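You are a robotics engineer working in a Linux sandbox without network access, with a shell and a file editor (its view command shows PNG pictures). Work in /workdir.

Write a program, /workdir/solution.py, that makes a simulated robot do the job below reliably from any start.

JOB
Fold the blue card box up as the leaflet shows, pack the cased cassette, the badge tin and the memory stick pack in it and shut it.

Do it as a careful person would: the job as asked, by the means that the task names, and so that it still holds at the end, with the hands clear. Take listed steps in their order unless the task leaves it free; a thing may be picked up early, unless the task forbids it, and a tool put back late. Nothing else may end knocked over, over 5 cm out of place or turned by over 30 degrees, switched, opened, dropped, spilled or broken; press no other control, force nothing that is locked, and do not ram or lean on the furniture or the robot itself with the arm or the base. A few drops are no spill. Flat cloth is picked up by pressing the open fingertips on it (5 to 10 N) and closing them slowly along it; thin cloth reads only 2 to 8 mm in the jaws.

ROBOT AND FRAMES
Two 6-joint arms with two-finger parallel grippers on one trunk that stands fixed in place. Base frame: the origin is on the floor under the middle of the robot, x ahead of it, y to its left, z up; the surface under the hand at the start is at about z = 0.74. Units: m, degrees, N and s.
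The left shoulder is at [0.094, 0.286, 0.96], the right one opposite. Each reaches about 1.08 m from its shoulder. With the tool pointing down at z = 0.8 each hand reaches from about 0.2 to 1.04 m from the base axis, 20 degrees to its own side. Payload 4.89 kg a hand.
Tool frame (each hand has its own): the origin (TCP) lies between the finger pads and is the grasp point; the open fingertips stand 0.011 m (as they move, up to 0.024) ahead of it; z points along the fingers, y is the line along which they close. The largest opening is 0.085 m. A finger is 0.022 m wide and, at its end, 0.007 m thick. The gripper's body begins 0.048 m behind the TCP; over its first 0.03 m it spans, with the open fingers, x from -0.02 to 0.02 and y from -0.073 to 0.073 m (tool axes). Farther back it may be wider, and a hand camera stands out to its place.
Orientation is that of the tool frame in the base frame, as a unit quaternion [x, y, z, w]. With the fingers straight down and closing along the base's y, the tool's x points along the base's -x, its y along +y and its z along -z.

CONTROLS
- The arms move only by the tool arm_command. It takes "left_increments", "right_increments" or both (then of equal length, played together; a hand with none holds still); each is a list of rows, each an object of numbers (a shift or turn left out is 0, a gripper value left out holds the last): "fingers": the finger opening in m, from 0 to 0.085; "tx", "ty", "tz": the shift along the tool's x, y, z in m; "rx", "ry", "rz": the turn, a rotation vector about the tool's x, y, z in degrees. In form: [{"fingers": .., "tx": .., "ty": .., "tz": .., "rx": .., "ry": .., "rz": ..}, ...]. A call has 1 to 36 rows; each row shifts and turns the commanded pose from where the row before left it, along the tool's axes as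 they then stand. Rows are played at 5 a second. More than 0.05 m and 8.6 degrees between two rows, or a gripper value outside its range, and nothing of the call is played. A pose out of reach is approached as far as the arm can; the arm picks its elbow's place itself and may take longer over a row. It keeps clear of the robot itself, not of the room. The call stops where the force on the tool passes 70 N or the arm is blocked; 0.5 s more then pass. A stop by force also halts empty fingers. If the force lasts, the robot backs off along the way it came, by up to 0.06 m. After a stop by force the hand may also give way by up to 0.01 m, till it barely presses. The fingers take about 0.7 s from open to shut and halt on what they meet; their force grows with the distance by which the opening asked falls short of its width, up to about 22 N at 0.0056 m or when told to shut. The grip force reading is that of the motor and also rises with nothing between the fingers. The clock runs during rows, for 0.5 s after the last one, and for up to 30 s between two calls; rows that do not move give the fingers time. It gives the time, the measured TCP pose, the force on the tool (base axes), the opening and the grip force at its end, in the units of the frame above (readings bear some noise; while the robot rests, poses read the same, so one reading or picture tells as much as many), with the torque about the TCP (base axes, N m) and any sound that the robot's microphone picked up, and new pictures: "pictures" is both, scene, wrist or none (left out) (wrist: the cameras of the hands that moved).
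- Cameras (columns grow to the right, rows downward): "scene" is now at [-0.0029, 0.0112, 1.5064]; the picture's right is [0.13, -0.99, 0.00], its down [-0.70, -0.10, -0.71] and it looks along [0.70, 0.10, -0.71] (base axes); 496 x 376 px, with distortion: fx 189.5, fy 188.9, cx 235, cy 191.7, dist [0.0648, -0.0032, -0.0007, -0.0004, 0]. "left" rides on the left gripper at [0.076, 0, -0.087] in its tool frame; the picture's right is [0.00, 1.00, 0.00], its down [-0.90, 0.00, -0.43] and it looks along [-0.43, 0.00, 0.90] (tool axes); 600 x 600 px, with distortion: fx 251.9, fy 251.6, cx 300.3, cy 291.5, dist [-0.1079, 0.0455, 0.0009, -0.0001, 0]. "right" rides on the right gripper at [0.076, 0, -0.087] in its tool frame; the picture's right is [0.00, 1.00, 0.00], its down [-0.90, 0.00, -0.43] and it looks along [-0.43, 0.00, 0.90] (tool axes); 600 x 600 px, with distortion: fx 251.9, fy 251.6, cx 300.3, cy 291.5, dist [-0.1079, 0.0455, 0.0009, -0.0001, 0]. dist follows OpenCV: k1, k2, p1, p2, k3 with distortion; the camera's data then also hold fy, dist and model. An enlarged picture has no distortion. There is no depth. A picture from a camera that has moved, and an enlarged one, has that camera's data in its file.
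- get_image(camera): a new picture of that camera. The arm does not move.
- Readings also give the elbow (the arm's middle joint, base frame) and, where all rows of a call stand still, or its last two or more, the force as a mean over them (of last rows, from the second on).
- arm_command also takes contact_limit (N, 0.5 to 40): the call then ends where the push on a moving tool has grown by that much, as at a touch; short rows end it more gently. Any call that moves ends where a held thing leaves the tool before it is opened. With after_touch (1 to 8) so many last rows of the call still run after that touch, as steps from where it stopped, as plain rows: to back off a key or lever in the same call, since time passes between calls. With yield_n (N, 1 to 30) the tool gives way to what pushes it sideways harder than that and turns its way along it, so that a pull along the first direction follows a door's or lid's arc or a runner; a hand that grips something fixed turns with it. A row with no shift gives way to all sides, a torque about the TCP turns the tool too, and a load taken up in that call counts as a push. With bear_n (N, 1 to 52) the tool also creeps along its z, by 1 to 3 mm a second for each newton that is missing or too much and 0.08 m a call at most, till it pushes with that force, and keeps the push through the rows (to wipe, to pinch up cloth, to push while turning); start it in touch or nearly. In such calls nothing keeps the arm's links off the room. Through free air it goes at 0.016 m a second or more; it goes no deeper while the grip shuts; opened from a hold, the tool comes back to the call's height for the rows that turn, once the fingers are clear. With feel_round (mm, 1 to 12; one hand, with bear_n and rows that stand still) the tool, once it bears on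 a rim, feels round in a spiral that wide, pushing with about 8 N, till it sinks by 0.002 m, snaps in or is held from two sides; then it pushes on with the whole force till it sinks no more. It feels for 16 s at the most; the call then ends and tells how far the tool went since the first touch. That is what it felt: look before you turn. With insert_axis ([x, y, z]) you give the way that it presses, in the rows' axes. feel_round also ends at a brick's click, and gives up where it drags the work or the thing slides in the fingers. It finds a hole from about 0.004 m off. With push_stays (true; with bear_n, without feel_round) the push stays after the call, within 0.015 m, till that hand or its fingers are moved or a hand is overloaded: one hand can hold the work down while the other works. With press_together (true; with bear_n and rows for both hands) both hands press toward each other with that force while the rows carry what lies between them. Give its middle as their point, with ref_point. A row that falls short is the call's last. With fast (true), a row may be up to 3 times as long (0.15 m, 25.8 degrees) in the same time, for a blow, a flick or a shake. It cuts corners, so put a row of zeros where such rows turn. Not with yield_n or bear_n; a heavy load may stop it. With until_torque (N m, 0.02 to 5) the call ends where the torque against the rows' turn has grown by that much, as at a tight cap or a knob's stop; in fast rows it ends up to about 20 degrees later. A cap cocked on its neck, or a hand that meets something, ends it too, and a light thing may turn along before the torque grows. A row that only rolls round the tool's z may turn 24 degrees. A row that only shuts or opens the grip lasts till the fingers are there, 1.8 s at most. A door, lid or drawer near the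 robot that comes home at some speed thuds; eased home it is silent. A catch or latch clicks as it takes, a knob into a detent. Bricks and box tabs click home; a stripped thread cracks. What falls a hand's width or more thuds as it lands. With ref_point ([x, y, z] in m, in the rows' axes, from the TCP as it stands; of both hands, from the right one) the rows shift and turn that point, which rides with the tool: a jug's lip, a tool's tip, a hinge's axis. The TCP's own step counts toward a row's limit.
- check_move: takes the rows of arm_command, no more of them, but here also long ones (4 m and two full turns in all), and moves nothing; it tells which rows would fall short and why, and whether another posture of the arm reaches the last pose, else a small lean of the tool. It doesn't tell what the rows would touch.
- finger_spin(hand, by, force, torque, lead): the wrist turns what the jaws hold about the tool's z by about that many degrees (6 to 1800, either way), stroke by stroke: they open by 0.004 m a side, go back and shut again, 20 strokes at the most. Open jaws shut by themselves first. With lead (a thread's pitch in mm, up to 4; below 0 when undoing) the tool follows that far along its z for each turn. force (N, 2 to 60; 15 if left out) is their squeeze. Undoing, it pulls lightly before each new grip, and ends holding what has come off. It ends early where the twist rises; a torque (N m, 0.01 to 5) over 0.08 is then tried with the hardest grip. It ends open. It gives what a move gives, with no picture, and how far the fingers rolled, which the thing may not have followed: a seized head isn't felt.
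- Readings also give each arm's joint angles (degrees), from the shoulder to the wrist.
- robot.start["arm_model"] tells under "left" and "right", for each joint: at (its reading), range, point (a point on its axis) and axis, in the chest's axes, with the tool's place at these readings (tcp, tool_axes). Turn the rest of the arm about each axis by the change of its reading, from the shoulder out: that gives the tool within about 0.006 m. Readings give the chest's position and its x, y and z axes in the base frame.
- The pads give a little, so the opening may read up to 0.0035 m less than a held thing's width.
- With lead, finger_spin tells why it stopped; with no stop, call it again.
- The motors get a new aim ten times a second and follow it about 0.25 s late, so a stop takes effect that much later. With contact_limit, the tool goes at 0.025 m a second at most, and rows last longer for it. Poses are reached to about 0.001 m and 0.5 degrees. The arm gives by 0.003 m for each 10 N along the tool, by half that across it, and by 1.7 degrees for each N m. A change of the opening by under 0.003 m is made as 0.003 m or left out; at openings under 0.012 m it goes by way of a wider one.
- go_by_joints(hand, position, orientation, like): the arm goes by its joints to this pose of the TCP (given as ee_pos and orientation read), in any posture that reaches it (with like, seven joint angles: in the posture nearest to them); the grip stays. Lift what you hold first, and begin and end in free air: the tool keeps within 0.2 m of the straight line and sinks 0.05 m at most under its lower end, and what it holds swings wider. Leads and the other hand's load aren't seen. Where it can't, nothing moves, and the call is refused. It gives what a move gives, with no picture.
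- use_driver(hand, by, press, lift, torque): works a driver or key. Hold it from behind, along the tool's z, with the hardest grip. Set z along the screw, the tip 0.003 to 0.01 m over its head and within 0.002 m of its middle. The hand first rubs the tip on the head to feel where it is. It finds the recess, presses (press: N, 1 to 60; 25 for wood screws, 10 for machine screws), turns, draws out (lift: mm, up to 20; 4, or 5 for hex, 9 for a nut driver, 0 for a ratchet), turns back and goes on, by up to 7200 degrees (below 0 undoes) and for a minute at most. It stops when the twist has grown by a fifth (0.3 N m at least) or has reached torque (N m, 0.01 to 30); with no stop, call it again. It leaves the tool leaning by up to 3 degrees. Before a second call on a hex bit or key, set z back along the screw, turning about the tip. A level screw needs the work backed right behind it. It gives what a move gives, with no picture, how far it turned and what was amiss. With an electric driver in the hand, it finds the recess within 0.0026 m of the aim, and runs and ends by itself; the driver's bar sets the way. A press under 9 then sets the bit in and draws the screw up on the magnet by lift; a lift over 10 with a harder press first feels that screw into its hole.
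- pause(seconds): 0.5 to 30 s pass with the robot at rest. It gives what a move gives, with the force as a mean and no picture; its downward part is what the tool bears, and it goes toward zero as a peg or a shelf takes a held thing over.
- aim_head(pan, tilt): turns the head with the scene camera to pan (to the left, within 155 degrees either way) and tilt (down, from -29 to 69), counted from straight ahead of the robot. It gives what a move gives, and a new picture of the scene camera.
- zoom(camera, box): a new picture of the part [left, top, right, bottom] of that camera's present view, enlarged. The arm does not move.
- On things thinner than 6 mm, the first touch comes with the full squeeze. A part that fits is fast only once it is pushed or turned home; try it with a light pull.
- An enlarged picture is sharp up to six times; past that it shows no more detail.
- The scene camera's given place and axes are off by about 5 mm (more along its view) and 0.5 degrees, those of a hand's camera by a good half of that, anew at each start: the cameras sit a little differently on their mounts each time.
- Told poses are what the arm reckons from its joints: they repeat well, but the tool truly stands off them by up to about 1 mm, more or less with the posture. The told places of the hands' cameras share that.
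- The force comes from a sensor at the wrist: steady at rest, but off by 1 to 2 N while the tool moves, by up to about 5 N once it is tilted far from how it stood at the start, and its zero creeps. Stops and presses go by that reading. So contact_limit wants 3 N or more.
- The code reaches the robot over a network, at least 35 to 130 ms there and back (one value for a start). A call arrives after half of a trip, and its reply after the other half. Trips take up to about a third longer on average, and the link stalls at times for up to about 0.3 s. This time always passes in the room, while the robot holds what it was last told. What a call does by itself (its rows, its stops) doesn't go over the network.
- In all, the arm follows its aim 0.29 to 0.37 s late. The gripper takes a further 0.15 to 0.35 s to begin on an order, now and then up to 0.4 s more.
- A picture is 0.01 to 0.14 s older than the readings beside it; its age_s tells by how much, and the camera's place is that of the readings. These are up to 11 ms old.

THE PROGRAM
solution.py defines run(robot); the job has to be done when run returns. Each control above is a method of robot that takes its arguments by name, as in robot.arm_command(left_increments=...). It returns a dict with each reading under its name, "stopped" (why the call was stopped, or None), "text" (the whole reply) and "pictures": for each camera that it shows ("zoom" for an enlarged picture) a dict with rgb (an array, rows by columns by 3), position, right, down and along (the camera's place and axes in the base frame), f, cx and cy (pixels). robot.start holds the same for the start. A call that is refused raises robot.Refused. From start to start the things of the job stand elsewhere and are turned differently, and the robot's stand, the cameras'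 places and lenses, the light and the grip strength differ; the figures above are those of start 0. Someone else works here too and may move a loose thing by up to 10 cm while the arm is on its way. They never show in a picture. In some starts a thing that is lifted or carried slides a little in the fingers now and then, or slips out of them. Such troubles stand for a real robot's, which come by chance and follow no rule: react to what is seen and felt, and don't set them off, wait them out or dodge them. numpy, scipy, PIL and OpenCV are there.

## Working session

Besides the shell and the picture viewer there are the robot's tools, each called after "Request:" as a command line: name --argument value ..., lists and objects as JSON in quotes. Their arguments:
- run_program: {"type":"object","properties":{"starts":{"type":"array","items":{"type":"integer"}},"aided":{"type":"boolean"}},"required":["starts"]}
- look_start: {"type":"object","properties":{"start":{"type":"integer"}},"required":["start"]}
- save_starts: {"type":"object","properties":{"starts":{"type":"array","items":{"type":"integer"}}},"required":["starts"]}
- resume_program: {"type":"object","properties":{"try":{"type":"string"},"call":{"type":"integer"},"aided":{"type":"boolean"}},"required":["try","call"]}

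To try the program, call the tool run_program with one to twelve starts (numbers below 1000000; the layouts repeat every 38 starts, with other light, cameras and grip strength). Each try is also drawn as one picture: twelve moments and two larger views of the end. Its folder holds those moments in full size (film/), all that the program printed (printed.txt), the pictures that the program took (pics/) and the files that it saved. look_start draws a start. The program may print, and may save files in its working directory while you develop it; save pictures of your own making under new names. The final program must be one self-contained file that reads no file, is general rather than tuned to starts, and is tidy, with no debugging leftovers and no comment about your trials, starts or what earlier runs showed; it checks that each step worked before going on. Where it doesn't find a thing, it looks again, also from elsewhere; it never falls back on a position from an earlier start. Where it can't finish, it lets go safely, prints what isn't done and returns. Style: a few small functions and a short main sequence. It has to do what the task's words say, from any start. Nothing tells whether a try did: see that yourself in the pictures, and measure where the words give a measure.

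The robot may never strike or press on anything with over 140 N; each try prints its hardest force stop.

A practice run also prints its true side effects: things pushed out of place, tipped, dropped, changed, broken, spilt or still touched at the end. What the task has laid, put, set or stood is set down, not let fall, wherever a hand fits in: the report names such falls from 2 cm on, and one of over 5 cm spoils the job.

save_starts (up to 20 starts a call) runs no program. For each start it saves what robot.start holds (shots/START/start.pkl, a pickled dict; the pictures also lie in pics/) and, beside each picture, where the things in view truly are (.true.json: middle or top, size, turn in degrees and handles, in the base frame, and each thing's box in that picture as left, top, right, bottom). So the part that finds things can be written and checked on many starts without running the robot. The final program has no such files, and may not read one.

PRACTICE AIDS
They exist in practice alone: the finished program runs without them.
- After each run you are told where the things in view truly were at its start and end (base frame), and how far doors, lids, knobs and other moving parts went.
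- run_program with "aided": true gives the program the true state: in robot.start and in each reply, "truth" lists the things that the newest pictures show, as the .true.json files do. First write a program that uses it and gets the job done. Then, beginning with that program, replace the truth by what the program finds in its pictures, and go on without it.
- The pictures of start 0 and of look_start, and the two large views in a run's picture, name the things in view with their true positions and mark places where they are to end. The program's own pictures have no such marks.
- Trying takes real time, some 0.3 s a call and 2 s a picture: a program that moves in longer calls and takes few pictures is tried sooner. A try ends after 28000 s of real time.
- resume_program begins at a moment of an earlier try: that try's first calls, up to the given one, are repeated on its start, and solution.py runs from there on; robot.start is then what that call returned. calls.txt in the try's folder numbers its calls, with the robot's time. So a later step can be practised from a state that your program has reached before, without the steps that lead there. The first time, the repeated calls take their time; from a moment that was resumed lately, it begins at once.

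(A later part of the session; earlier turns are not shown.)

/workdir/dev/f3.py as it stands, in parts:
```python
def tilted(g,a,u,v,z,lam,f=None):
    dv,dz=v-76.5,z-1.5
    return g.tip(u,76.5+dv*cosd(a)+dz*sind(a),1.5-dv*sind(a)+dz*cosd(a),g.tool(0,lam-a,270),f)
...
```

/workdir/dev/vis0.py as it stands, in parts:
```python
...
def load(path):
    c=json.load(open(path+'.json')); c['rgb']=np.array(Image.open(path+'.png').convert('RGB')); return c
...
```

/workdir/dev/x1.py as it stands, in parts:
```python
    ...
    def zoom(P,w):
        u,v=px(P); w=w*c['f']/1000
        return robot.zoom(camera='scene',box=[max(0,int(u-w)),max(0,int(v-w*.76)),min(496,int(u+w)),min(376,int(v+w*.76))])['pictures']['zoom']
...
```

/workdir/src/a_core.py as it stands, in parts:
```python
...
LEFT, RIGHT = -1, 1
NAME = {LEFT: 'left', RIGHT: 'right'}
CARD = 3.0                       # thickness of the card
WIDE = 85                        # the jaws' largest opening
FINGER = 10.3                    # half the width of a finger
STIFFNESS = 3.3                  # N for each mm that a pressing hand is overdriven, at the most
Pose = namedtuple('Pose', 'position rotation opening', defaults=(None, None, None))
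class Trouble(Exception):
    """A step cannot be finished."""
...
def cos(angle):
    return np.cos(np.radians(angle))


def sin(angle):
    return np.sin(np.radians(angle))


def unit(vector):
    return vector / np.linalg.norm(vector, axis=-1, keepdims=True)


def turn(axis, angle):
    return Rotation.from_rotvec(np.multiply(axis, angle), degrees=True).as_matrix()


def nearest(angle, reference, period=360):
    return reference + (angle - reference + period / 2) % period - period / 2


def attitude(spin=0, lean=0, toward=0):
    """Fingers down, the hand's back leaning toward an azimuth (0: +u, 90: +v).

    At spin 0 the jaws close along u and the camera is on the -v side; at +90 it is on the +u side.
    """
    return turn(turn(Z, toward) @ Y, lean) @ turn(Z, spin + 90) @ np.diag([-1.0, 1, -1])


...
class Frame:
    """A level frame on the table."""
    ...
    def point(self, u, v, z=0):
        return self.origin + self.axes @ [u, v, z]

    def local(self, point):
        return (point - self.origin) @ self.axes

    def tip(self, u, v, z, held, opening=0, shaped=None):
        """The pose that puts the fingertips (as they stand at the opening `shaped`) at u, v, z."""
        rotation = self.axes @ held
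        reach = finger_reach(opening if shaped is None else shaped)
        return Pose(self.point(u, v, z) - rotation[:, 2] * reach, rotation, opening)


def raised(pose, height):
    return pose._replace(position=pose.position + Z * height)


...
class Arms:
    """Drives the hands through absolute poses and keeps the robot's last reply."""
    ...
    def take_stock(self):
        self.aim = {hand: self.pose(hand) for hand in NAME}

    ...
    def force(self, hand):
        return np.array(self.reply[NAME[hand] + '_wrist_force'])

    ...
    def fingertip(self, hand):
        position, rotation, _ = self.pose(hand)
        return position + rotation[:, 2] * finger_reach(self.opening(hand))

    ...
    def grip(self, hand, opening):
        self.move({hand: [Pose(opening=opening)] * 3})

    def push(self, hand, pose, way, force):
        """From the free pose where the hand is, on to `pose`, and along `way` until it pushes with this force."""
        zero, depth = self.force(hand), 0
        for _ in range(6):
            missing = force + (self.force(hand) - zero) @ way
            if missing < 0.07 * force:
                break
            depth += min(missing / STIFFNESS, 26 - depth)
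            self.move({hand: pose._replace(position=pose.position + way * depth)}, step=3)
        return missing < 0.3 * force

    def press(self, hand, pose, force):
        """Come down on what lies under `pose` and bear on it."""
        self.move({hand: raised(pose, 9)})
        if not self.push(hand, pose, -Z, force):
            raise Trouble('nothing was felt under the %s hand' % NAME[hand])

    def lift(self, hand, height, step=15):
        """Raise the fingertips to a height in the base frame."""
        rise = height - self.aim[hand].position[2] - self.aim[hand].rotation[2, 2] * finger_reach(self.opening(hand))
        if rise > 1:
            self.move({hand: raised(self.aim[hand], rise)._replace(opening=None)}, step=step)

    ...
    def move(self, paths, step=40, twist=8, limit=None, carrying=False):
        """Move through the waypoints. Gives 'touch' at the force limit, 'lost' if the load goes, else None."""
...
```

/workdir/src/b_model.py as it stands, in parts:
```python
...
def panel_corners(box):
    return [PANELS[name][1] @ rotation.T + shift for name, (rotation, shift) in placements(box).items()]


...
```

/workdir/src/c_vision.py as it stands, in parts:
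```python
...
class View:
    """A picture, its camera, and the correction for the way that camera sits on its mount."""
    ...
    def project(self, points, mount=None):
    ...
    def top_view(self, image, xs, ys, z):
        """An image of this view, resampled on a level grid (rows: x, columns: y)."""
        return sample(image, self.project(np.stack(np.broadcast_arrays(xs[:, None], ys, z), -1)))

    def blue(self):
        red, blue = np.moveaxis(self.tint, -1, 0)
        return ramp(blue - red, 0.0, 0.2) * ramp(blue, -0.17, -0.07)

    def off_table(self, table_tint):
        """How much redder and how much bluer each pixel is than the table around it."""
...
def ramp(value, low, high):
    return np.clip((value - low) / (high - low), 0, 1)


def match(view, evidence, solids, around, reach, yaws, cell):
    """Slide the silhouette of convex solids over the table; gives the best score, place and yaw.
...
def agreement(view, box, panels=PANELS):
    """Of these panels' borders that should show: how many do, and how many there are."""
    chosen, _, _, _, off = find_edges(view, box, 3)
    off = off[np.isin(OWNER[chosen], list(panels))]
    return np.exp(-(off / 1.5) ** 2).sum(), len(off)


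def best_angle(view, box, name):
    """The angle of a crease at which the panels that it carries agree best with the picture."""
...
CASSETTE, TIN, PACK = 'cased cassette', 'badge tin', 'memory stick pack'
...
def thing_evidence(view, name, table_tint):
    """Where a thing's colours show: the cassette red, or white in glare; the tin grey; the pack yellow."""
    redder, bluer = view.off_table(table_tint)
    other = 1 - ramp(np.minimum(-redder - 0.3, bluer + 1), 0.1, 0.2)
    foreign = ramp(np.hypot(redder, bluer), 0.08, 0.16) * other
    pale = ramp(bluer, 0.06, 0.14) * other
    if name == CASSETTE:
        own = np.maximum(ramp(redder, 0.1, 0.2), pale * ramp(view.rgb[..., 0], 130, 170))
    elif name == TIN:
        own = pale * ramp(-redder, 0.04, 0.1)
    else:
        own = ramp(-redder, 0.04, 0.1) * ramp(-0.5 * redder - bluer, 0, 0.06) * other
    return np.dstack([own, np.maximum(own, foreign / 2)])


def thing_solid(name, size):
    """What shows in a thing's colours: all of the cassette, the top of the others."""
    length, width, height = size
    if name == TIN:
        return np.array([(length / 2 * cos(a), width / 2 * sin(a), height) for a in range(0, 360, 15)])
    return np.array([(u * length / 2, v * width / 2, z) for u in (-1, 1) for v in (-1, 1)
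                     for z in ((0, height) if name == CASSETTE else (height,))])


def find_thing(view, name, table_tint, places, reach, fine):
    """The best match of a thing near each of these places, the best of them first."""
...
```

```bash
cd /workdir; python3 - <<'E'
s=open('src/c_vision.py').read()
s=s.replace("own = ramp(-redder, 0.04, 0.1) * ramp(-0.5 * redder - bluer, 0, 0.06) * other","own = np.maximum(ramp(-redder, 0.04, 0.1) * ramp(-0.5 * redder - bluer, 0, 0.06),\n                         ramp(-redder - bluer, 0.15, 0.3)) * other")
s=s.replace("np.maximum(own, foreign / 2)])","np.maximum(1.2 * own, 0.6 * foreign)])")
s=s.replace("for z in ((0, height) if name == CASSETTE else (height,))])","for z in (0, height)])").replace("all of the cassette, the top of the others","only the top of the tin, whose side mirrors the table")
open('src/c_vision.py','w').write(s)
E
python3 dev/t4.py | grep -v badge | cut -c1-220 | sed 's/ | [0-9.]*([-0-9,]*) vs [0-9.]*([-0-9,]*) | / | /'
```

```text
1 cased 18 0.65(4,-11,20) 0.50F(1,475,0) 0.44(50,1,20) 0.42(-14,427,-70) | 0.78(1,-12,16) 0.20F(6,-14,40) | 0.86(-3,0,18) 0.31F(6,-3,41) 0.9 0.3
1 memor 70 0.78(0,-9,70) 0.61F(-6,-12,-100) 0.40(13,-9,-90) 0.26F(13,-6,-60) | 0.82(-2,-10,69) 0.66F(-9,-10,73) | 0.89(-2,1,70) 0.52F(-1,-2,70) 0.7 0.1
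13 cased 5 0.55F(36,564,-90) 0.51(2,11,10) 0.48F(26,585,0) 0.42(14,537,-70) | 0.61(4,533,-87) 0.56F(36,559,-90) | 0.00(45,578,-86) 0.00F(-14,514,-9) 0.9 0.3
13 memor 61 0.67F(0,10,70) 0.65(9,10,60) 0.63(9,11,60) 0.60F(3,11,70) | 0.72(6,8,63) 0.68F(-4,7,66) | 0.91(-2,1,61) 0.64F(-8,2,67) 0.7 0.2
18 cased -26 0.60(-21,16,-30) 0.54F(-48,548,-90) 0.49F(-55,569,0) 0.48F(0,13,0) | 0.75(-14,8,-27) 0.49F(-1,8,4) | 0.85(-3,-4,-27) 0.36F(0,1,-3) 0.9 0.3
18 memor -97 0.82(-7,6,-100) 0.81F(-13,6,-100) 0.28F(-29,0,-50) 0.25(-29,-9,-10) | 0.86(-7,8,-98) 0.80F(-14,6,-97) | 0.79(-3,-4,-96) 0.52F(-1,-4,-97) 0.7 0.1
0  0.28 -0.42 0.47(13,17,-40) vs 0.31(-171,26,50) | 0.60(-3,4,0) vs 0.15F(-265,-2,-90)
1  0.24 -0.35 0.56(22,-5,20) vs 0.49F(7,478,0) | 0.64(0,-9,70) vs 0.06F(9,314,30)
2  0.24 -0.39 0.58(-2,6,0) vs 0.39F(8,549,-80) | 0.67(-10,3,-90) vs 0.02F(116,278,-100)
3  0.24 -0.40 0.41(22,2,40) vs 0.46F(46,527,0) | 0.73(4,-1,-20) vs 0.14(-171,283,-90)
4  0.20 -0.38 None vs 0.50F(44,550,0) | 0.70(13,12,10) vs 0.00(-39,402,60)
5  0.22 -0.35 0.69(-8,3,20) vs 0.47F(-68,559,0) | 0.68(-9,1,-100) vs 0.00(151,112,50)
6  0.21 -0.42 0.53(10,2,-20) vs 0.44(290,159,0) | 0.64F(-3,-3,-50) vs 0.02F(-61,9,20)
7  0.28 -0.42 0.53F(13,18,-20) vs 0.40(43,471,0) | None vs 0.12F(-381,358,-90)
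8  0.27 -0.41 None vs 0.28(50,35,-70) | 0.52(8,14,50) vs 0.14(-257,231,-90)
9  0.22 -0.41 0.43(10,9,-20) vs 0.47F(37,531,0) | 0.50(18,5,50) vs 0.03(-157,397,-90)
10  0.20 -0.36 0.48(7,4,-30) vs 0.47(161,152,0) | 0.80(-1,-1,-10) vs 0.01(-98,391,40)
11  0.23 -0.36 0.58(6,9,20) vs 0.46F(-45,559,0) | 0.75(-1,8,-20) vs 0.00F(-185,425,50)
12  0.26 -0.39 0.69(4,5,-30) vs 0.49F(-42,542,0) | 0.66(2,4,-30) vs 0.01(-121,182,70)
13  0.22 -0.38 0.61(8,8,10) vs 0.45F(42,564,-90) | 0.59F(3,7,70) vs 0.01(-425,484,-90)
14  0.22 -0.43 0.60(0,-5,-10) vs 0.36F(60,13,20) | 0.64F(-13,-6,-90) vs 0.06(-429,353,-100)
15  0.27 -0.41 0.63(9,-7,10) vs 0.42F(-34,596,10) | 0.73(8,-4,10) vs 0.05(-197,259,70)
16  0.28 -0.41 0.70(15,-5,-20) vs 0.41(171,98,10) | 0.68(10,-3,-90) vs 0.00F(85,444,30)
17  0.23 -0.42 0.66(3,2,20) vs 0.43(-43,219,-10) | 0.67(-4,4,20) vs 0.00F(-164,213,-90)
18  0.25 -0.33 0.48F(6,17,-10) vs 0.50F(-49,572,0) | 0.72(-1,9,-100) vs 0.02(11,299,20)
19  0.28 -0.43 0.67(-6,6,-30) vs 0.41(33,627,-10) | 0.73(-2,11,30) vs 0.05(-334,434,70)
```

```bash
cd /workdir/src; cat > d_bench.py <<'E'


# ------------------------------------------------------------------ what is known, and looking

PLACE = {'x': 10, 'y': 10, 'yaw': 5}
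HOVER = 140                      # fingertips' height for moving about and looking down


class Bench:
    """The robot, and what it has found out about the table, the box and the things to pack."""

    def __init__(self, robot):
        self.robot, self.arms = robot, Arms(robot)
        self.mounts = {'scene': np.zeros(6), 'left': np.zeros(6)}
        self.box = {'x': 650.0, 'y': -50.0, 'z': 740.0, 'yaw': -90.0, **dict.fromkeys(PANELS, 0.0)}
        self.scene = self.table_tint = self.edge = self.right_limit = None
        self.last_seen = {}

    @property
    def frame(self):
        return Frame([self.box['x'], self.box['y'], self.box['z']], self.box['yaw'])

    def spot(self, x, y):
        return np.array([x, y, self.box['z']])

    def square(self, x, y):
        """The frame of a box that stands at x, y, square to the table with its lid away from the robot."""
        return Frame(self.spot(x, y), -90)

    def aim_head(self, pan, tilt):
        self.scene = View(self.robot.aim_head(pan=pan, tilt=tilt)['pictures']['scene'], 'scene', self.mounts)

    def close_up(self, points, margin):
        """An enlarged picture of the scene camera that holds these points."""
        size = np.array(self.scene.rgb.shape[1::-1])
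        pixels = self.scene.project(np.vstack([np.vstack(points) + margin * way for way in (X, -X, Y, -Y)]))
        span = size * np.clip((np.ptp(pixels, axis=0) / size).max(), 0.125, 1)
        corner = np.clip((pixels.min(0) + pixels.max(0) - span) / 2, 0, size - span)
        reply = self.robot.zoom(camera='scene', box=[int(round(c)) for c in (*corner, *(corner + span))])
        return View(reply['pictures']['zoom'], 'scene', self.mounts)

    def overview(self):
        return self.close_up([self.spot(self.edge or 450, -450), self.spot(self.edge or 450, 650),
                              self.spot(1000, 0)], 30)

    def hand_view(self):
        return View(self.robot.get_image(camera='left')['pictures']['left'], 'left', self.mounts)

    def rise(self):
        for hand in NAME:
            self.arms.lift(hand, self.box['z'] + HOVER - 20, 25)

    def stand_off(self):
        """Both hands back and to the sides, so that the whole table shows."""
        self.rise()
        self.arms.move({hand: self.square(300, 0).tip(500 * hand, 0, 300, attitude(0), WIDE) for hand in NAME})
        self.arms.take_stock()

    def step_aside(self):
        """Both hands up and either side of the box."""
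        self.rise()
        ys = np.vstack(panel_corners(self.box))[:, 1]
        self.arms.move({hand: self.square(max(self.box['x'], 520), y).tip(130 * hand, 0, 170, attitude(90 * hand))
                        for hand, y in ((LEFT, ys.max()), (RIGHT, ys.min()))})
        self.arms.take_stock()

    def search_box(self, reach, yaws):
        """Find the box anew by its blue silhouette."""
        view = self.overview()
        solids = panel_corners({**self.box, 'x': 0, 'y': 0, 'z': 0, 'yaw': 0})
        place = self.frame.origin
        for span in (reach, 30):
            _, place, yaw = match(view, np.dstack([view.blue()] * 2), solids, place, span, yaws, 4)
        self.box.update(x=place[0], y=place[1], yaw=nearest(float(yaw), -150))

    def measure(self, creases, reaches):
        view = self.close_up(panel_corners(self.box), 25)
        box = fit([view], self.box, PLACE, reaches)
        for name in creases:
            box[name] = best_angle(view, box, name)
        box = fit([view], box, {**PLACE, **dict.fromkeys(creases, 5)}, (4, 3, 3))
        shown, due = agreement(view, box)
        if shown > 0.45 * due:
            self.box = box
        return shown > 0.45 * due

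    def look(self, *creases):
        """Measure where the box is, and these creases. If it does not show there, look for it again."""
        self.step_aside()
        if self.measure(creases, (12, 6, 4)):
            return
        for pan, tilt in ((5, 50), (-8, 44), (5, 50)):
            self.stand_off()
            self.aim_head(pan, tilt)
            self.search_box(350, range(0, 360, 3))
            if self.measure(creases, (16, 10, 6, 4)):
                return
        raise Trouble('the box is not to be seen in the shape that it should have')

    def calibrate(self):
        """Tie the cameras to the arms: the hand looks at the flat blank from three sides."""
        for _ in range(3):
            self.look()
            self.arms.move({RIGHT: self.square(450, -550).tip(0, 0, 200, attitude(90))})
            views, before = [self.close_up(panel_corners(self.box), 25)], dict(self.mounts)
            for spin in (-90, 0, 90):
                self.arms.move({LEFT: self.square(self.box['x'], self.box['y']).tip(0, 0, 130, attitude(spin), WIDE)})
                views.append(self.hand_view())
            self.arms.move({LEFT: self.square(self.box['x'], self.box['y']).tip(-150, 0, 150, attitude(0))})
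            box = fit(views, self.box, {**PLACE, 'scene': 5, 'left': 3}, (16, 10, 6, 4, 3, 3))
            if all(shown > 0.45 * due for shown, due in (agreement(view, box) for view in views)):
                self.box = box
                return
            self.mounts.update(before)
        raise Trouble('the cameras do not agree on where the blank lies')

    def find_edge(self):
        """The table's front edge: the upper of the two steps in colour that its face makes."""
        view = self.close_up([self.spot(x, self.box['y'] + y) for x in (350, 620) for y in (-330, 330)], 0)
        xs, ys = np.arange(350.0, 620), self.box['y'] + np.arange(-330.0, 330, 3)
        top = np.log(view.top_view(view.rgb, xs, ys, self.box['z']) + 6)
        steps = np.linalg.norm(np.median(top[4:] - top[:-4], 1), axis=1)
        peaks = [i for i in range(3, len(steps) - 3) if steps[i] == steps[i - 3:i + 4].max() > 0.4 * steps.max()]
        if steps.max() < 0.15 or not peaks:
            raise Trouble("the table's edge is not to be seen")
        self.edge = xs[max(i for i in peaks if i < steps.argmax() + 25) + 2]

    def clutter(self):
        """Points of the table, 5 mm apart, where something other than the blank shows."""
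        view = self.overview()
        xs, ys = self.edge + np.arange(10.0, 440, 5), np.arange(-600.0, 750, 5)
        if self.table_tint is None:
            tints = view.top_view(view.tint, xs, ys[60:200], self.box['z']).reshape(-1, 2)
            self.table_tint = np.median(tints[tints[:, 0] > tints[:, 1] + 0.3], 0)
        foreign = (np.hypot(*view.off_table(self.table_tint)) > 0.14) & (cv2.dilate(view.blue(), np.ones((5, 5))) < 0.9)
        taken = cv2.morphologyEx(np.uint8(view.top_view(foreign, xs, ys, self.box['z']) > 0.5),
                                 cv2.MORPH_OPEN, np.ones((3, 3)))
        rows, columns = np.nonzero(taken)
        return np.column_stack([xs[rows], ys[columns]])

    def hover(self, place, height=HOVER):
        """The left hand over a place, or as near to that as it reaches, with its camera looking at it."""
        place = place - unit(place - shoulder(place)) * max(0, np.linalg.norm(place - shoulder(place)) - 850)
        self.arms.lift(LEFT, self.box['z'] + height - 20, 25)
        self.arms.move({LEFT: Frame(place, -90).tip(0, 0, height, attitude(0), WIDE)})

    def seen_from_above(self, name, place, reach=30):
        self.hover(place)
        thing = find_thing(self.hand_view(), name, self.table_tint, [place], reach, True)[0]
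        if thing.score < 0.55:
            return None
        self.last_seen[name] = thing.place
        return thing

    def locate(self, name):
        """Find a thing with the scene camera and confirm it with the hand's; the hand stays above it."""
        expected = self.last_seen.get(name, self.frame.origin)
        tiles = [self.spot(self.edge + x, y) for x in (60, 210, 360) for y in range(-300, 700, 150)]
        for _ in range(2):
            self.stand_off()
            found = find_thing(self.overview(), name, self.table_tint, tiles, 85, False)
            found.sort(key=lambda thing: np.linalg.norm(thing.place - expected) / 2500 - thing.score)
            tried = []
            for guess in found:
                if len(tried) < 3 and guess.score > 0.2 and all(np.linalg.norm(guess.place - p) > 40 for p in tried):
                    tried.append(guess.place)
                    thing = self.seen_from_above(name, guess.place) or self.seen_from_above(name, guess.place, 110)
                    if thing:
                        return thing
        for place in sorted(tiles, key=lambda place: np.linalg.norm(place - expected))[:12]:
            thing = self.seen_from_above(name, place, 85)
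            if thing:
                return thing
        raise Trouble('the %s is not to be seen' % name)


def shoulder(place):
    """Where the left arm's first axis passes the height of a place."""
    return np.array([60, 420, place[2]])
E
cat > e_things.py <<'E'


# ------------------------------------------------------------------ carrying the loose things

LOW = 30                         # things are carried this high over the table


def holding(thing):
    """Gives the function that tells the hand's pose for the thing's underside at a place and yaw."""
    away = thing.place - shoulder(thing.place)
    lean = np.clip((np.linalg.norm(away) - 850) / 4, 0, 20) * (unit(away) @ turn(Z, thing.yaw) @ X)
    height = max(thing.size[2] - 16, 4) + FINGER * abs(sin(lean))

    def pose(place, yaw, lift=0, opening=None):
        return Frame(place, yaw).tip(0, 0, height + lift, attitude(-90, lean, 180), opening, thing.size[1])
    return pose


def is_held(arms, thing):
    return abs(arms.opening(LEFT) - thing.size[1] + 1) < 4


def pick_up(bench, thing, gap=22):
    """Take a thing across its width and lift it a little. Gives False, with an empty hand, if that fails."""
    arms, pose = bench.arms, holding(thing)
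    opening = min(thing.size[1] + gap, WIDE)
    arms.move({LEFT: pose(thing.place, thing.yaw, 90 - thing.size[2] / 2, opening)})
    if not arms.move({LEFT: pose(thing.place, thing.yaw)}, step=5, limit=7):
        arms.grip(LEFT, 0)
        if is_held(arms, thing):
            lost = arms.move({LEFT: pose(thing.place, thing.yaw, LOW)}, step=10, carrying=True)
            if not lost and is_held(arms, thing):
                return True
            arms.move({LEFT: pose(thing.place, thing.yaw)}, step=3, limit=5)
        arms.grip(LEFT, opening)
    return False


def carry(bench, name, path):
    """Move the held thing along a path; False if it leaves the fingers."""
    arms, width = bench.arms, bench.arms.opening(LEFT)
    if arms.move({LEFT: path}, step=25, twist=6, carrying=True) or arms.opening(LEFT) < width - 5:
        bench.last_seen[name] = bench.spot(*arms.fingertip(LEFT)[:2])
        return False
    return True


def set_down(bench, thing, pose):
    """Lower the held thing until it stands on something, and let go."""
    bench.arms.move({LEFT: raised(pose, 16)}, step=5, limit=5)
    bench.arms.move({LEFT: raised(pose, -4)}, step=1.5, limit=4)
    bench.arms.grip(LEFT, thing.size[1] + 10)
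    bench.last_seen[thing.name] = bench.spot(*pose.position[:2])
    bench.rise()


def free_spot(bench, clutter, least_y, wanted_y):
    """A place along the table's front edge with room for a thing and the fingers."""
    spots = [np.array([bench.edge + x, y]) for x in (70, 80, 90) for y in np.arange(least_y, 700, 10)]
    spots = [spot for spot in spots if np.linalg.norm((clutter - spot) / [70, 60], axis=1).min(initial=9) > 1]
    if not spots:
        raise Trouble('there is no room to put a thing aside')
    return bench.spot(*min(spots, key=lambda spot: abs(spot[1] - wanted_y) + spot[0] / 10))


def put_aside(bench, thing, spot):
    pose = holding(thing)
    if pick_up(bench, thing) and carry(bench, thing.name, [
            pose(bench.spot(spot[0], thing.place[1]), 0, LOW), pose(spot, 0, LOW)]):
        set_down(bench, thing, pose(spot, 0))
E
cat > f_start.py <<'E'


# ------------------------------------------------------------------ bringing the blank before the robot

SIDES_BACK = 135                 # the base's middle behind the table's edge while sides and ears are folded


def survey(bench):
    """find the blank and the table"""
    bench.stand_off()
    bench.aim_head(5, 50)
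    bench.search_box(350, range(0, 360, 3))
    bench.look()
    over = bench.square(bench.box['x'], bench.box['y'])
    bench.arms.move({LEFT: over.tip(0, 0, HOVER, attitude(-90))})
    bench.arms.move({LEFT: over.tip(0, 0, 40, attitude(-90))})
    if not bench.arms.move({LEFT: over.tip(0, 0, -40, attitude(-90))}, step=2, limit=4):
        raise Trouble('the table was not felt')
    bench.box['z'] = bench.arms.fingertip(LEFT)[2] - CARD
    bench.calibrate()
    bench.stand_off()
    bench.find_edge()
    ys = bench.clutter()[:, 1]
    bench.right_limit = ys[ys < bench.frame.point(0, MIDDLE)[1] - 100].max(initial=-600)


def working_y(bench):
    return max(-115, bench.right_limit + 190)


def turning_room(bench):
    """The y about which the blank's middle can turn to lie square, and how far left it then sweeps."""
    outline = np.vstack([outline for _, outline in PANELS.values()]) - MIDDLE * Y
    ys = np.array([outline @ turn(Z, yaw)[1] for yaw in np.linspace(bench.box['yaw'], -90, 20)])
    pivot = max(working_y(bench), bench.right_limit + 10 - ys.min())
    return pivot, pivot + ys.max()


def make_room(bench):
    """move the things to pack out of the way"""
    for _ in range(5):
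        bench.look()
        swept = max(turning_room(bench)[1], np.vstack(panel_corners(bench.box))[:, 1].max()) + 15
        moved = False
        for later, name in zip((2, 1, 0), STANCES):
            thing = bench.locate(name)
            line = max(swept, working_y(bench) + (300 if thing.size[2] > 40 else 205))
            half = (thing.size[0] * abs(sin(thing.yaw)) + thing.size[1] * abs(cos(thing.yaw))) / 2
            if thing.place[1] - half < line:
                bench.stand_off()
                least = max(swept, working_y(bench) + 205) + 45
                spot = free_spot(bench, bench.clutter(), max(least, line + 45), least + 90 * later)
                put_aside(bench, bench.seen_from_above(name, thing.place) or bench.locate(name), spot)
                moved = True
        if not moved:
            return
    raise Trouble('the things to pack could not be moved out of the way')


def drag(bench, shift, swing):
    """One stroke with fingertips pressed on the blank. They slip on it, so they go farther than it does."""
    frame, arms = bench.frame, bench.arms
    middle, left = frame.point(0, MIDDLE), np.sign(sin(frame.yaw + swing / 2))
    spots = {LEFT: frame.point(50 * left, -35), RIGHT: frame.point(-45 * left, 165)} if swing else {LEFT: frame.origin}

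    def pose(hand, share, z):
        place = middle + share * shift / 0.72 + turn(Z, share * swing / 0.6) @ (spots[hand] - middle)
        return Frame(place, -90).tip(0, 0, z, attitude(90 * hand, 12, 90 - 90 * hand), 40)

    arms.move({hand: [pose(hand, 0, 120), pose(hand, 0, 14)] for hand in spots})
    arms.move({hand: pose(hand, 0, -1) for hand in spots}, step=4)
    arms.move({hand: [pose(hand, share, -1) for share in np.linspace(0.1, 1, 10)] for hand in spots}, step=8)
    bench.box['yaw'] += swing
    bench.box['x'], bench.box['y'], _ = middle + shift - bench.frame.axes @ Y * MIDDLE
    bench.step_aside()
    bench.search_box(60, bench.box['yaw'] + np.arange(-24, 25, 2))
    bench.look()


def bring_blank(bench):
    """lay the blank square before the robot"""
    bench.look()
    for _ in range(40):
        swing = -90 - bench.box['yaw']
        shift = (bench.spot(bench.edge + SIDES_BACK + MIDDLE, turning_room(bench)[0])
                 - bench.frame.point(0, MIDDLE))
        distance = np.linalg.norm(shift)
        if distance < 15 and abs(swing) < 4:
            return bench.calibrate()
        if distance > 45 or abs(swing) < 4:
            drag(bench, shift * min(1, 110 / distance), 0)
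        else:
            drag(bench, shift, np.clip(swing, -25, 25))
    raise Trouble('the blank does not follow the fingers')
E
cat > g_fold.py <<'E'


# ------------------------------------------------------------------ folding the tray

def pinch_side(bench, z, lean, goal=None, tilts=(), hold=None):
    """Pinch the right side wall; slide the box to `goal` and tilt the tray about its back crease."""
    arms, tilt = bench.arms, bench.box['base']
    arms.move({RIGHT: [wall_pose(bench.frame, tilt, 110, lean, 40), wall_pose(bench.frame, tilt, z, lean, 40)]})
    arms.grip(RIGHT, 0)
    if not 1 < arms.opening(RIGHT) < 8:
        arms.grip(RIGHT, 40)
        return False
    return True


def wall_pose(frame, tilt, z, lean, opening=None):
    """The right hand astride the right side wall, z above the tray's floor, with the tray tilted."""
    back, up = -10 - 76.5, z - CARD / 2
    return frame.tip(97, 76.5 + back * cos(tilt) + up * sin(tilt), CARD / 2 - back * sin(tilt) + up * cos(tilt),
                     attitude(0, lean - tilt, 270), opening, 0)


def slide(bench, x, y):
    """Bring the box to x, y, square to the table, by its right side wall."""
    goal = bench.square(x, y)
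    for _ in range(4):
        if np.linalg.norm((bench.frame.origin - goal.origin) / [2, 6, 1]) < 1 and abs(bench.box['yaw'] + 90) < 1:
            return
        if pinch_side(bench, 14, 0):
            bench.arms.move({RIGHT: wall_pose(goal, 0, 14, 0)}, step=15, twist=5)
            bench.arms.grip(RIGHT, 40)
            bench.box.update(x=x, y=y, yaw=-90.0)
        bench.look()
    raise Trouble('the box could not be slid into place')


def bend(bench, name, goal, over, wait, stroke, also=()):
    """Repeat a folding stroke, each time farther, until the crease rests at its goal."""
    for _ in range(4):
        stroke(over, wait)
        bench.box[name] = goal + 2.0
        bench.look(name, *also)
        if bench.box[name] >= goal:
            return
        if bench.box[name] > goal / 2:
            over, wait = min(over + (goal + 2 - bench.box[name]) / 0.6, max(over, 170)), wait + 3
    if bench.box[name] < goal - 10:
        raise Trouble('the %s springs back to %.0f degrees' % (name, bench.box[name]))


def raise_panel(bench, name, worker, length, radius, holder_lean=20, force=21):
    """The stroke for a panel that lies flat on the table: one hand holds the card down behind its crease,
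    the other lifts the free edge by friction, gets under it and bends it over."""
    arms, holder = bench.arms, -worker
    outline, away = PANELS[name][1], -NORMALS[name][0]

    def stroke(over, wait):
        middle = outline[:2].mean(0) if 'wing' not in name else [outline[0, 0], 207, 0]
        crease = Frame(bench.frame.point(*middle[:2]), bench.box['yaw'] + np.degrees(np.arctan2(away[1], away[0])))
        hold = crease.tip(-128, 0, CARD + FINGER * sin(holder_lean), attitude(-90, holder_lean, 180), WIDE)

        def upright(u, z):
            return crease.tip(u + FINGER, 0, z, attitude(90))

        def leaning(u, z):
            return crease.tip(u + 10.6, 0, z - 2.8, attitude(90, 15, 0))

        def on_face(angle, at, below=0):
            return leaning(at * cos(angle) + 1.5 * sin(angle) - below * sin(15),
                           1.5 + at * sin(angle) - 1.5 * cos(angle) - below * cos(15))

        arms.move({worker: upright(length + 11, 90), holder: raised(hold, 85)})
        arms.press(holder, hold, 38)
        if bench.box[name] < 15:
            arms.move({worker: upright(length + 11, 6)})
            arms.move({worker: upright(length + 11, -0.3)}, step=3)
            start = arms.force(worker)
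            arms.move({worker: upright(length - 2, -0.3)}, step=3)
            arms.push(worker, upright(length - 2, -0.3), -crease.axes[:, 0], force, start)
            overdrive = (arms.pose(worker).position - arms.aim[worker].position) @ crease.axes[:, 0]
            arms.move({worker: [upright((length - overdrive) * cos(a), (length - overdrive) * sin(a))
                                for a in range(3, 58, 3)]})
            arms.move({worker: [upright((length + 3) * cos(50), length * sin(50)),
                                upright(length + 8, 0.73 * length)]}, step=5)
        arms.move({worker: leaning(length + 5, 7)}, step=10)
        arms.move({worker: [on_face(a, length, length - radius) for a in range(22, 76, 6)]
                   + [on_face(a, radius) for a in np.linspace(78, over, 10)]})
        arms.wait(wait)
        arms.move({worker: [on_face(a, radius) for a in np.linspace(over, 70, 8)] + [leaning(30, 90)]})
        arms.move({holder: raised(hold, 6)}, step=5)
    return stroke


def fold_sides(bench):
    """fold the side walls up"""
    for hand in (RIGHT, LEFT):
        side = NAME[hand] + ' side'
        bend(bench, side, 83, 151, 12, raise_panel(bench, side, hand, 45.5, 35),
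             (NAME[hand] + ' front ear', NAME[hand] + ' back ear'))
        slide(bench, bench.edge + SIDES_BACK, working_y(bench))


def turn_ear(bench, hand, end):
    """The stroke that turns an ear of a raised side inward; then it nudges the side upright again."""
    arms = bench.arms

    def stroke(over, wait):
        frame, outward_azimuth = bench.frame, 90 - 90 * hand
        held = attitude(90 * hand, 5, outward_azimuth)
        hold = frame.tip(-40 * hand, 0, CARD + FINGER * sin(20), attitude(-90 * hand, 20, outward_azimuth + 180), WIDE)

        def on_ear(angle, z=20):
            normal = np.array([cos(angle), sin(angle)])
            u, v = ([99 - 34 * sin(angle), 73.5 + 34 * cos(angle)] + 1.5 * normal
                    + np.clip(3 * normal, -1, 1) * [10.5, 11])
            return frame.tip(hand * u, end * v, z, held)

        arms.move({hand: on_ear(-35, 90), -hand: raised(hold, 85)})
        arms.press(-hand, hold, 25)
        arms.move({hand: [on_ear(-35)] + [on_ear(a) for a in np.linspace(-35, over, 22)]})
        arms.wait(wait)
        arms.move({hand: [on_ear(a) for a in np.linspace(over, 65, 8)] + [on_ear(65, 70)]
                   + [frame.tip(122 * hand, 0, z, held) for z in (70, 30)]})
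        arms.move({hand: [frame.tip(u * hand, 0, 30, held) for u in (106, 122)]}, step=4)
        arms.move({-hand: raised(hold, 6)}, step=5)
    return stroke


def fold_ears(bench):
    """turn the four ears in"""
    for hand in (RIGHT, LEFT):
        for end, ear in ((-1, ' front ear'), (1, ' back ear')):
            bend(bench, NAME[hand] + ear, 84, 160, 5, turn_ear(bench, hand, end), [NAME[hand] + ' side'])
E
cat > ../dev/hooks.py <<'E'

# ---- dev only
import sys, pickle, base64, time, functools
np.set_printoptions(precision=1, suppress=True, linewidth=200)
SHORT=lambda n:''.join(w[0] for w in n.split()) if ' ' in n else n
class Spy:
    def __init__(s,robot): s.r=robot; s.start=robot.start; s.Refused=robot.Refused; s.n=CALL0; s.T={}; s.t=0
    def __getattr__(s,k):
        def call(**kw):
            r=getattr(s.r,k)(**kw); s.n+=1; s.t=r.get('time_s',s.t)
            if 'truth' in r and r.get('pictures'): s.T={t['name']:t for t in r['truth']}
            if r.get('stopped') and 'as much as was asked' not in r['stopped']: log('  STOP',r['stopped'][:90])
            for l in r['text'].split('\n'):
                if l.startswith('heard'): log('  ',l)
                elif k=='arm_command' and not r.get('stopped') and l.strip() and not l.startswith(('left_','right_','time_s','chest','head pan','stops so','left joints','right joints','stopped','truth')): log('  NOTE',l[:200])
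            return r
        return call
LOG=open('log.txt','w'); FULL=open('full.txt','w'); G={}
def log(*a):
    for f in (LOG,FULL): print(G['spy'].n if G else '',*a,file=f,flush=True)
def state(tag=''):
    b=G['bench']; f=lambda v:','.join('%.0f'%x for x in v); F=b.frame
    return tag+' '+' '.join('%s[%s]F[%s]w%.0f'%(NAME[h][0].upper(),f(F.local(b.arms.fingertip(h))),f(b.arms.force(h)@F.axes),b.arms.opening(h)) for h in NAME)
def truth_line(b):
    T=G['spy'].T; t=T.get('blue card box'); x=b.box
    s='%.1f,%.1f,%.1f'%(x['x'],x['y'],x['yaw'])
    if t: s+=' T(%d,%d,%d,%d)'%(round(t['centre'][0]*1000),round(t['centre'][1]*1000),t['yaw'],t['tilt'])
    for n in PANELS:
        u=T.get('blue card box '+n.replace('wing','lid wing').replace('flap','lid flap')); tv=u['now'] if u else None
        if n in G.get('cr',()) or (tv is not None and abs(tv-x[n])>4): s+=' %s=%.0f'%(SHORT(n),x[n])+('/%.0f'%tv if tv is not None else '')
    return s
def peek(tag):
    b=G['bench']; b.close_up(panel_corners(b.box),50); T=G['spy'].T; t=T.get('blue card box')
    log(state(tag),'|',t and '%d,%d,%d,%d'%(round(t['centre'][0]*1000),round(t['centre'][1]*1000),t['yaw'],t['tilt']),*['%s=%.0f'%(SHORT(n[14:]),u['now']) for n,u in sorted(T.items()) if n.startswith('blue card box ') and 'now' in u and (not G.get('show') or SHORT(n[14:]) in G['show'])])
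def wrap(owner,name,after):
    fn=owner[name] if isinstance(owner,dict) else getattr(owner,name)
    @functools.wraps(fn)
    def w(*a,**k):
        r=fn(*a,**k); after(r,*a,**k); return r
    owner.__setitem__(name,w) if isinstance(owner,dict) else setattr(owner,name,w)
def _ag(r,*a,**k): G['ag']=r
wrap(globals(),'agreement',_ag)
def _m(r,b,cr,*a): G['cr']=cr; log('look' if r else 'LOOK FAILED','%.2f'%(G['ag'][0]/max(G['ag'][1],1)),truth_line(b))
wrap(Bench,'measure',_m)
wrap(Bench,'calibrate',lambda r,b:log('calibrated',truth_line(b),b.mounts['scene'],b.mounts['left'],'z %.1f'%b.box['z']))
wrap(Bench,'find_edge',lambda r,b:log('edge',b.edge))
def _s(r,b,name,place,*a):
    t=G['spy'].T.get(name); log('above',name[:5],r and '%.2f %s %s %.0f'%(r.score,r.size,r.place[:2],r.yaw),'T',t and (np.array(t['centre'])*1000,t['yaw'],t['tilt']),'' if r else place)
wrap(Bench,'seen_from_above',_s)
wrap(Arms,'move',lambda r,a,*x,**k:print(G['spy'].n,state(sys._getframe(2).f_code.co_name+':%d'%sys._getframe(2).f_lineno),r or '',file=FULL,flush=True))
wrap(globals(),'pick_up',lambda r,b,t,*a:log('pick',r,'w%.1f'%b.arms.opening(LEFT)))
def run(robot):
    import traceback
    G['spy']=spy=Spy(robot); G['bench']=b=Bench(spy)
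    steps=[globals()[n] for n in TODO]
    if STATE:
        S=pickle.loads(base64.b64decode(STATE)); pic=S.pop('pic'); b.arms.aim=S.pop('aim'); b.arms.aim={h:Pose(*p) for h,p in b.arms.aim.items()}; b.__dict__.update(S); b.scene=View({**pic,'rgb':np.zeros((376,496,3),np.uint8)},'scene',b.mounts)
    for st in steps:
        log('==',st.__name__,'t=%.0f'%spy.t)
        if b.scene: pickle.dump((spy.n,{**{k:v for k,v in b.__dict__.items() if k not in('robot','arms','scene')},'pic':{k:v for k,v in b.scene.picture.items() if k!='rgb'},'aim':{h:tuple(p) for h,p in b.arms.aim.items()}}),open('state_%s.pkl'%st.__name__,'wb'))
        try: st(b)
        except Exception as e:
            log('FAILED',traceback.format_exc()[-700:]); print('FAILED in',st.__name__,repr(e)); return
    log('done t=%.0f'%spy.t)
def stop(b): pass
E
cat > ../dev/mk.py <<'E'
import sys,glob,pickle,base64
# mk.py step1,step2,... [runno]   (with runno: resume before step1)
ALL='survey make_room bring_blank fold_sides fold_ears crease_inner_wall fold_front fold_back fold_lid_flaps pack_things shut_lid'.split()
a=sys.argv[1]
if ':' in a:
    i,j=a.split(':'); todo=ALL[ALL.index(i) if i else 0:ALL.index(j)+1 if j else None]
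    if j and j!=ALL[-1]: nxt=ALL[ALL.index(j)+1]; todo=todo+[nxt+'?']
else: todo=a.split(',')
src=''.join(open(f).read() for f in sorted(glob.glob('/workdir/src/[a-y]_*.py')))
n,st=0,''
if len(sys.argv)>2:
    r,_,s=sys.argv[2].partition('_'); d=glob.glob('/workdir/runs/%03d_start%s'%(int(r),s or '*'))[0]
    n,S=pickle.load(open(d+'/state_%s.pkl'%(sys.argv[3] if len(sys.argv)>3 else todo[0]),'rb')); st=base64.b64encode(pickle.dumps(S)).decode(); print('resume',d.split('/')[-1],'call',n)
extra=''
if todo[-1].endswith('?'):
    todo[-1]=todo[-1][:-1]; extra='\ndef %s(b): pass\n'%todo[-1]
import os
ex=open('/workdir/dev/exp.py').read() if os.environ.get('EXP') else ''
open('/workdir/solution.py','w').write(src+'\nCALL0=%d\nSTATE=%r\nTODO=%r\n'%(n,st,todo)+open('/workdir/dev/hooks.py').read()+ex+extra)
E
python3 - <<'E'
s=open('a_core.py').read()
s=s.replace('''    def push(self, hand, pose, way, force):
        """From the free pose where the hand is, on to `pose`, and along `way` until it pushes with this force."""
        zero, depth = self.force(hand), 0
''','''    def push(self, hand, pose, way, force):
        """From the free pose where the hand is, on to `pose` and along `way` until it pushes with this force."""
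        zero, depth = self.force(hand), 0
''')
s=s.replace("depth += min(missing / STIFFNESS, 26 - depth)","depth = min(depth + missing / STIFFNESS, 26)")
open('a_core.py','w').write(s)
s=open('g_fold.py').read()
s=s.replace('''            start = arms.force(worker)
            arms.move({worker: upright(length - 2, -0.3)}, step=3)
            arms.push(worker, upright(length - 2, -0.3), -crease.axes[:, 0], force, start)
''','''            arms.push(worker, upright(length, -0.3), -crease.axes[:, 0], force)
''')
s=s.replace('''def pinch_side(bench, z, lean, goal=None, tilts=(), hold=None):
    """Pinch the right side wall; slide the box to `goal` and tilt the tray about its back crease."""''','''def pinch_side(bench, z, lean):
    """Take the right side wall between the right hand's fingers; False if it is not there."""''')
open('g_fold.py','w').write(s)
E
cd /workdir; python3 dev/mk.py :fold_ears; python3 -m py_compile solution.py; cat > dev/lg.sh <<'E'
#!/bin/bash
# lg.sh [run_start] [file]
if [ -z "$1" ] || [ "$1" = last ]; then n=$(ls /workdir/runs | tail -1 | cut -c1-3); ds=$(ls -d /workdir/runs/${n}_*); else ds=$(ls -d /workdir/runs/$(printf %03d ${1%%_*})_start$( [[ $1 == *_* ]] && echo ${1##*_} || echo '*')); fi
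for d in $ds; do echo "### $(basename $d)"; cat $d/${2:-log}.txt; done
E
```

```text
(no output)
```

Request:
run_program --starts '[13]' --aided true

```text
start 13: the program ran to its end; ended at 440 s after 243 calls; force stops 0; side effects: merch tee was pushed out of place; picture: runs/036_start13/film.png
truly, at the start (base frame, m): blue card box middle [0.71, -0.218, 0.742], turned 168.0 degrees; cased cassette middle [0.746, 0.009, 0.775], turned 5.0 degrees; blue card box inside top [0.71, -0.22, 0.743], turned 168.0 degrees; badge tin middle [0.646, 0.147, 0.749], turned -53.0 degrees; memory stick pack middle [0.881, 0.025, 0.748], turned -119.0 degrees; cover nut middle [0.704, 0.34, 0.855], turned -90.0 degrees; head cover middle [0.704, 0.34, 0.827], turned -90.0 degrees; tape echo mix knob middle [0.65, 0.256, 0.778], turned to 135.0 degrees (shut 0.0, open 270.0); blue card box right lid wing middle [0.564, -0.388, 0.743], turned to -0.0 degrees (shut 90.0, open 0.0); blue card box right back ear middle [0.574, -0.29, 0.742], turned to -0.0 degrees (shut 90.0, open 0.0); tape echo repeat knob middle [0.65, 0.298, 0.778], turned to 135.0 degrees (shut 0.0, open 270.0); blue card box lid middle [0.671, -0.407, 0.743], turned to 0.3 degrees (shut 90.0, open 0.0); tape echo time knob middle [0.65, 0.34, 0.778], turned to 135.0 degrees (shut 0.0, open 270.0); blue card box back wall middle [0.69, -0.315, 0.742], turned to 0.4 degrees (shut 90.0, open 0.0); blue card box right side middle [0.593, -0.194, 0.742], turned to -0.0 degrees (shut 90.0, open 0.0); tape echo middle [0.739, 0.34, 0.8], turned -90.0 degrees
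truly, at the end (base frame, m): blue card box middle [0.607, -0.108, 0.743], turned -93.0 degrees; cased cassette middle [0.539, 0.38, 0.775], turned 0.0 degrees; blue card box inside top [0.609, -0.108, 0.745], turned -93.0 degrees; badge tin middle [0.54, 0.29, 0.749], turned -53.0 degrees; memory stick pack middle [0.541, 0.199, 0.748], turned 180.0 degrees; blue card box left side middle [0.613, 0.011, 0.746], turned to 0.4 degrees (shut 90.0, open 0.0); blue card box left front ear middle [0.512, 0.016, 0.746], turned to 0.2 degrees (shut 90.0, open 0.0); blue card box left back ear middle [0.712, 0.005, 0.746], turned to 0.4 degrees (shut 90.0, open 0.0); blue card box front wall middle [0.508, -0.103, 0.743], turned to 0.2 degrees (shut 90.0, open 0.0); blue card box back wall middle [0.706, -0.114, 0.744], turned to 0.1 degrees (shut 90.0, open 0.0); blue card box wall top middle [0.482, -0.101, 0.743], turned to 0.0 degrees (shut 90.0, open 0.0); tape echo mix knob middle [0.65, 0.256, 0.778], turned to 135.0 degrees (shut 0.0, open 270.0); blue card box left lid wing middle [0.809, -0.01, 0.747], turned to -0.0 degrees (shut 90.0, open 0.0); blue card box inner wall middle [0.457, -0.1, 0.743], turned to 0.0 degrees (shut 90.0, open 0.0); tape echo repeat knob middle [0.65, 0.298, 0.778], turned to 135.0 degrees (shut 0.0, open 270.0); blue card box lid middle [0.8, -0.119, 0.745], turned to 0.6 degrees (shut 90.0, open 0.0)
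truly, parts that move: tape echo mix knob turns from 0 (shut) to 270 (open) degrees: 135 at the start, 135 to 135 on the way, 135 at the end; blue card box right lid wing turns from 90 (shut) to 0 (open) degrees: -0 at the start, -0 to 0.8 on the way, 0.7 at the end; blue card box right back ear turns from 90 (shut) to 0 (open) degrees: -0 at the start, -0 to 0.5 on the way, 0.5 at the end; tape echo repeat knob turns from 0 (shut) to 270 (open) degrees: 135 at the start, 135 to 135 on the way, 135 at the end; blue card box lid turns from 90 (shut) to 0 (open) degrees: 0.3 at the start, 0.3 to 1 on the way, 0.6 at the end; tape echo time knob turns from 0 (shut) to 270 (open) degrees: 135 at the start, 135 to 135 on the way, 135 at the end; blue card box back wall turns from 90 (shut) to 0 (open) degrees: 0.4 at the start, -0.2 to 0.7 on the way, 0.1 at the end; blue card box right side turns from 90 (shut) to 0 (open) degrees: -0 at the start, -0 to 1.1 on the way, 1.1 at the end
FAILED in bring_blank Trouble('the cameras do not agree on where the blank lies')
```

```bash
cd /workdir; dev/lg.sh | cut -c1-200
```

```text
### 036_start13
0 == survey t=0
5 look 0.67 713.9,-210.1,-191.3 T(710,-218,168,0)
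11 look 0.68 714.0,-210.1,-191.4 T(710,-218,168,0)
20 calibrated 710.8,-218.1,-191.5 T(710,-218,168,0) [ 4.4 -0.5 -6.6 -1.6  0.9  1.6] [-1.7  4.   1.3  3.1  1.   1.2] z 739.7
22 edge 471.0
23 == make_room t=43
25 look 0.71 710.9,-218.1,-191.5 T(710,-218,168,0)
29 above cased 0.84 (109, 17, 70) [746.2   9. ] 5 T (array([746.,   9., 775.]), 5.0, 90) 
33 above cased 0.84 (109, 17, 70) [746.2   9. ] 5 T (array([746.,   9., 775.]), 5.0, 90) 
37 pick True w17.3
46 above badge 0.91 (51, 51, 18) [647.2 147.8] 0 T (array([646., 147., 749.]), -53.0, 0) 
50 above badge 0.92 (51, 51, 18) [647.2 147. ] 0 T (array([646., 147., 749.]), -53.0, 0) 
54 pick True w50.7
63 above memor 0.91 (78, 34, 17) [882.   24.8] 61 T (array([881.,  25., 748.]), -119.0, 0) 
67 above memor 0.91 (78, 34, 17) [882.  24.] 61 T (array([881.,  25., 748.]), -119.0, 0) 
71 pick True w33.3
78 look 0.71 710.9,-218.1,-191.5 T(710,-218,168,0)
82 above cased 0.66 (109, 17, 70) [541.5 379.5] 1 T (array([539., 380., 775.]), 0.0, 90) 
86 above badge 0.93 (51, 51, 18) [541.5 289.5] 0 T (array([540., 290., 749.]), -53.0, 0) 
90 above memor 0.86 (78, 34, 17) [542.2 199.5] 0 T (array([541., 199., 748.]), 180.0, 0) 
90 == bring_blank t=185
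92 look 0.71 710.9,-218.1,-191.5 T(710,-218,168,0)
100 look 0.72 698.4,-105.4,-190.2 T(697,-105,170,0)
108 look 0.72 686.7,-49.6,-188.0 T(685,-50,172,0)
112   STOP stopped in row 3 (left hand): the held thing left the tool; the commanded pose is now the 
114   STOP stopped in row 3 (right hand): the held thing left the tool; the commanded pose is now the
119 look 0.72 685.4,-49.1,-169.0 T(684,-49,-169,0)
124   STOP stopped in row 3 (right hand): the held thing left the tool; the commanded pose is now the
129 look 0.71 669.1,-46.1,-154.6 T(668,-46,-155,0)
133   STOP stopped in row 3 (left hand): the held thing left the tool; the commanded pose is now the 
135   STOP stopped in row 3 (right hand): the held thing left the tool; the commanded pose is now the
140 look 0.71 649.9,-52.5,-139.8 T(649,-53,-140,0)
149 look 0.75 637.1,-58.6,-125.9 T(636,-59,-126,0)
158 look 0.72 624.9,-67.6,-111.7 T(624,-68,-112,0)
163   STOP stopped in row 3 (right hand): the held thing left the tool; the commanded pose is now the
168 look 0.72 615.9,-77.6,-100.4 T(615,-78,-101,0)
172   STOP stopped in row 3 (left hand): the held thing left the tool; the commanded pose is now the 
174   STOP stopped in row 3 (right hand): the held thing left the tool; the commanded pose is now the
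179 look 0.71 614.7,-91.3,-97.6 T(613,-91,-98,0)
183   STOP stopped in row 3 (left hand): the held thing left the tool; the commanded pose is now the 
189 look 0.71 612.1,-98.7,-95.4 T(611,-99,-95,0)
193   STOP stopped in row 3 (left hand): the held thing left the tool; the commanded pose is now the 
199 look 0.70 610.7,-102.3,-94.5 T(609,-102,-95,0)
203   STOP stopped in row 3 (left hand): the held thing left the tool; the commanded pose is now the 
205   STOP stopped in row 3 (right hand): the held thing left the tool; the commanded pose is now the
210 look 0.63 609.3,-108.2,-93.1 T(607,-108,-93,1)
212 look 0.63 609.4,-108.2,-93.1 T(607,-108,-93,1)
223 look 0.63 609.3,-108.1,-93.1 T(607,-108,-93,1)
234 look 0.63 609.3,-108.1,-93.1 T(607,-108,-93,1)
243 FAILED Traceback (most recent call last):
  File "solution.py", line 1066, in run
    try: st(b)
         ~~^^^
  File "solution.py", line 865, in bring_blank
    return bench.calibrate()
           ~~~~~~~~~~~~~~~^^
  File "solution.py", line 1044, in w
    r=fn(*a,**k); after(r,*a,**k); return r
  File "solution.py", line 642, in calibrate
    raise Trouble('the cameras do not agree on where the blank lies')
<run_path>.Trouble: the cameras do not agree on where the blank lies
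```

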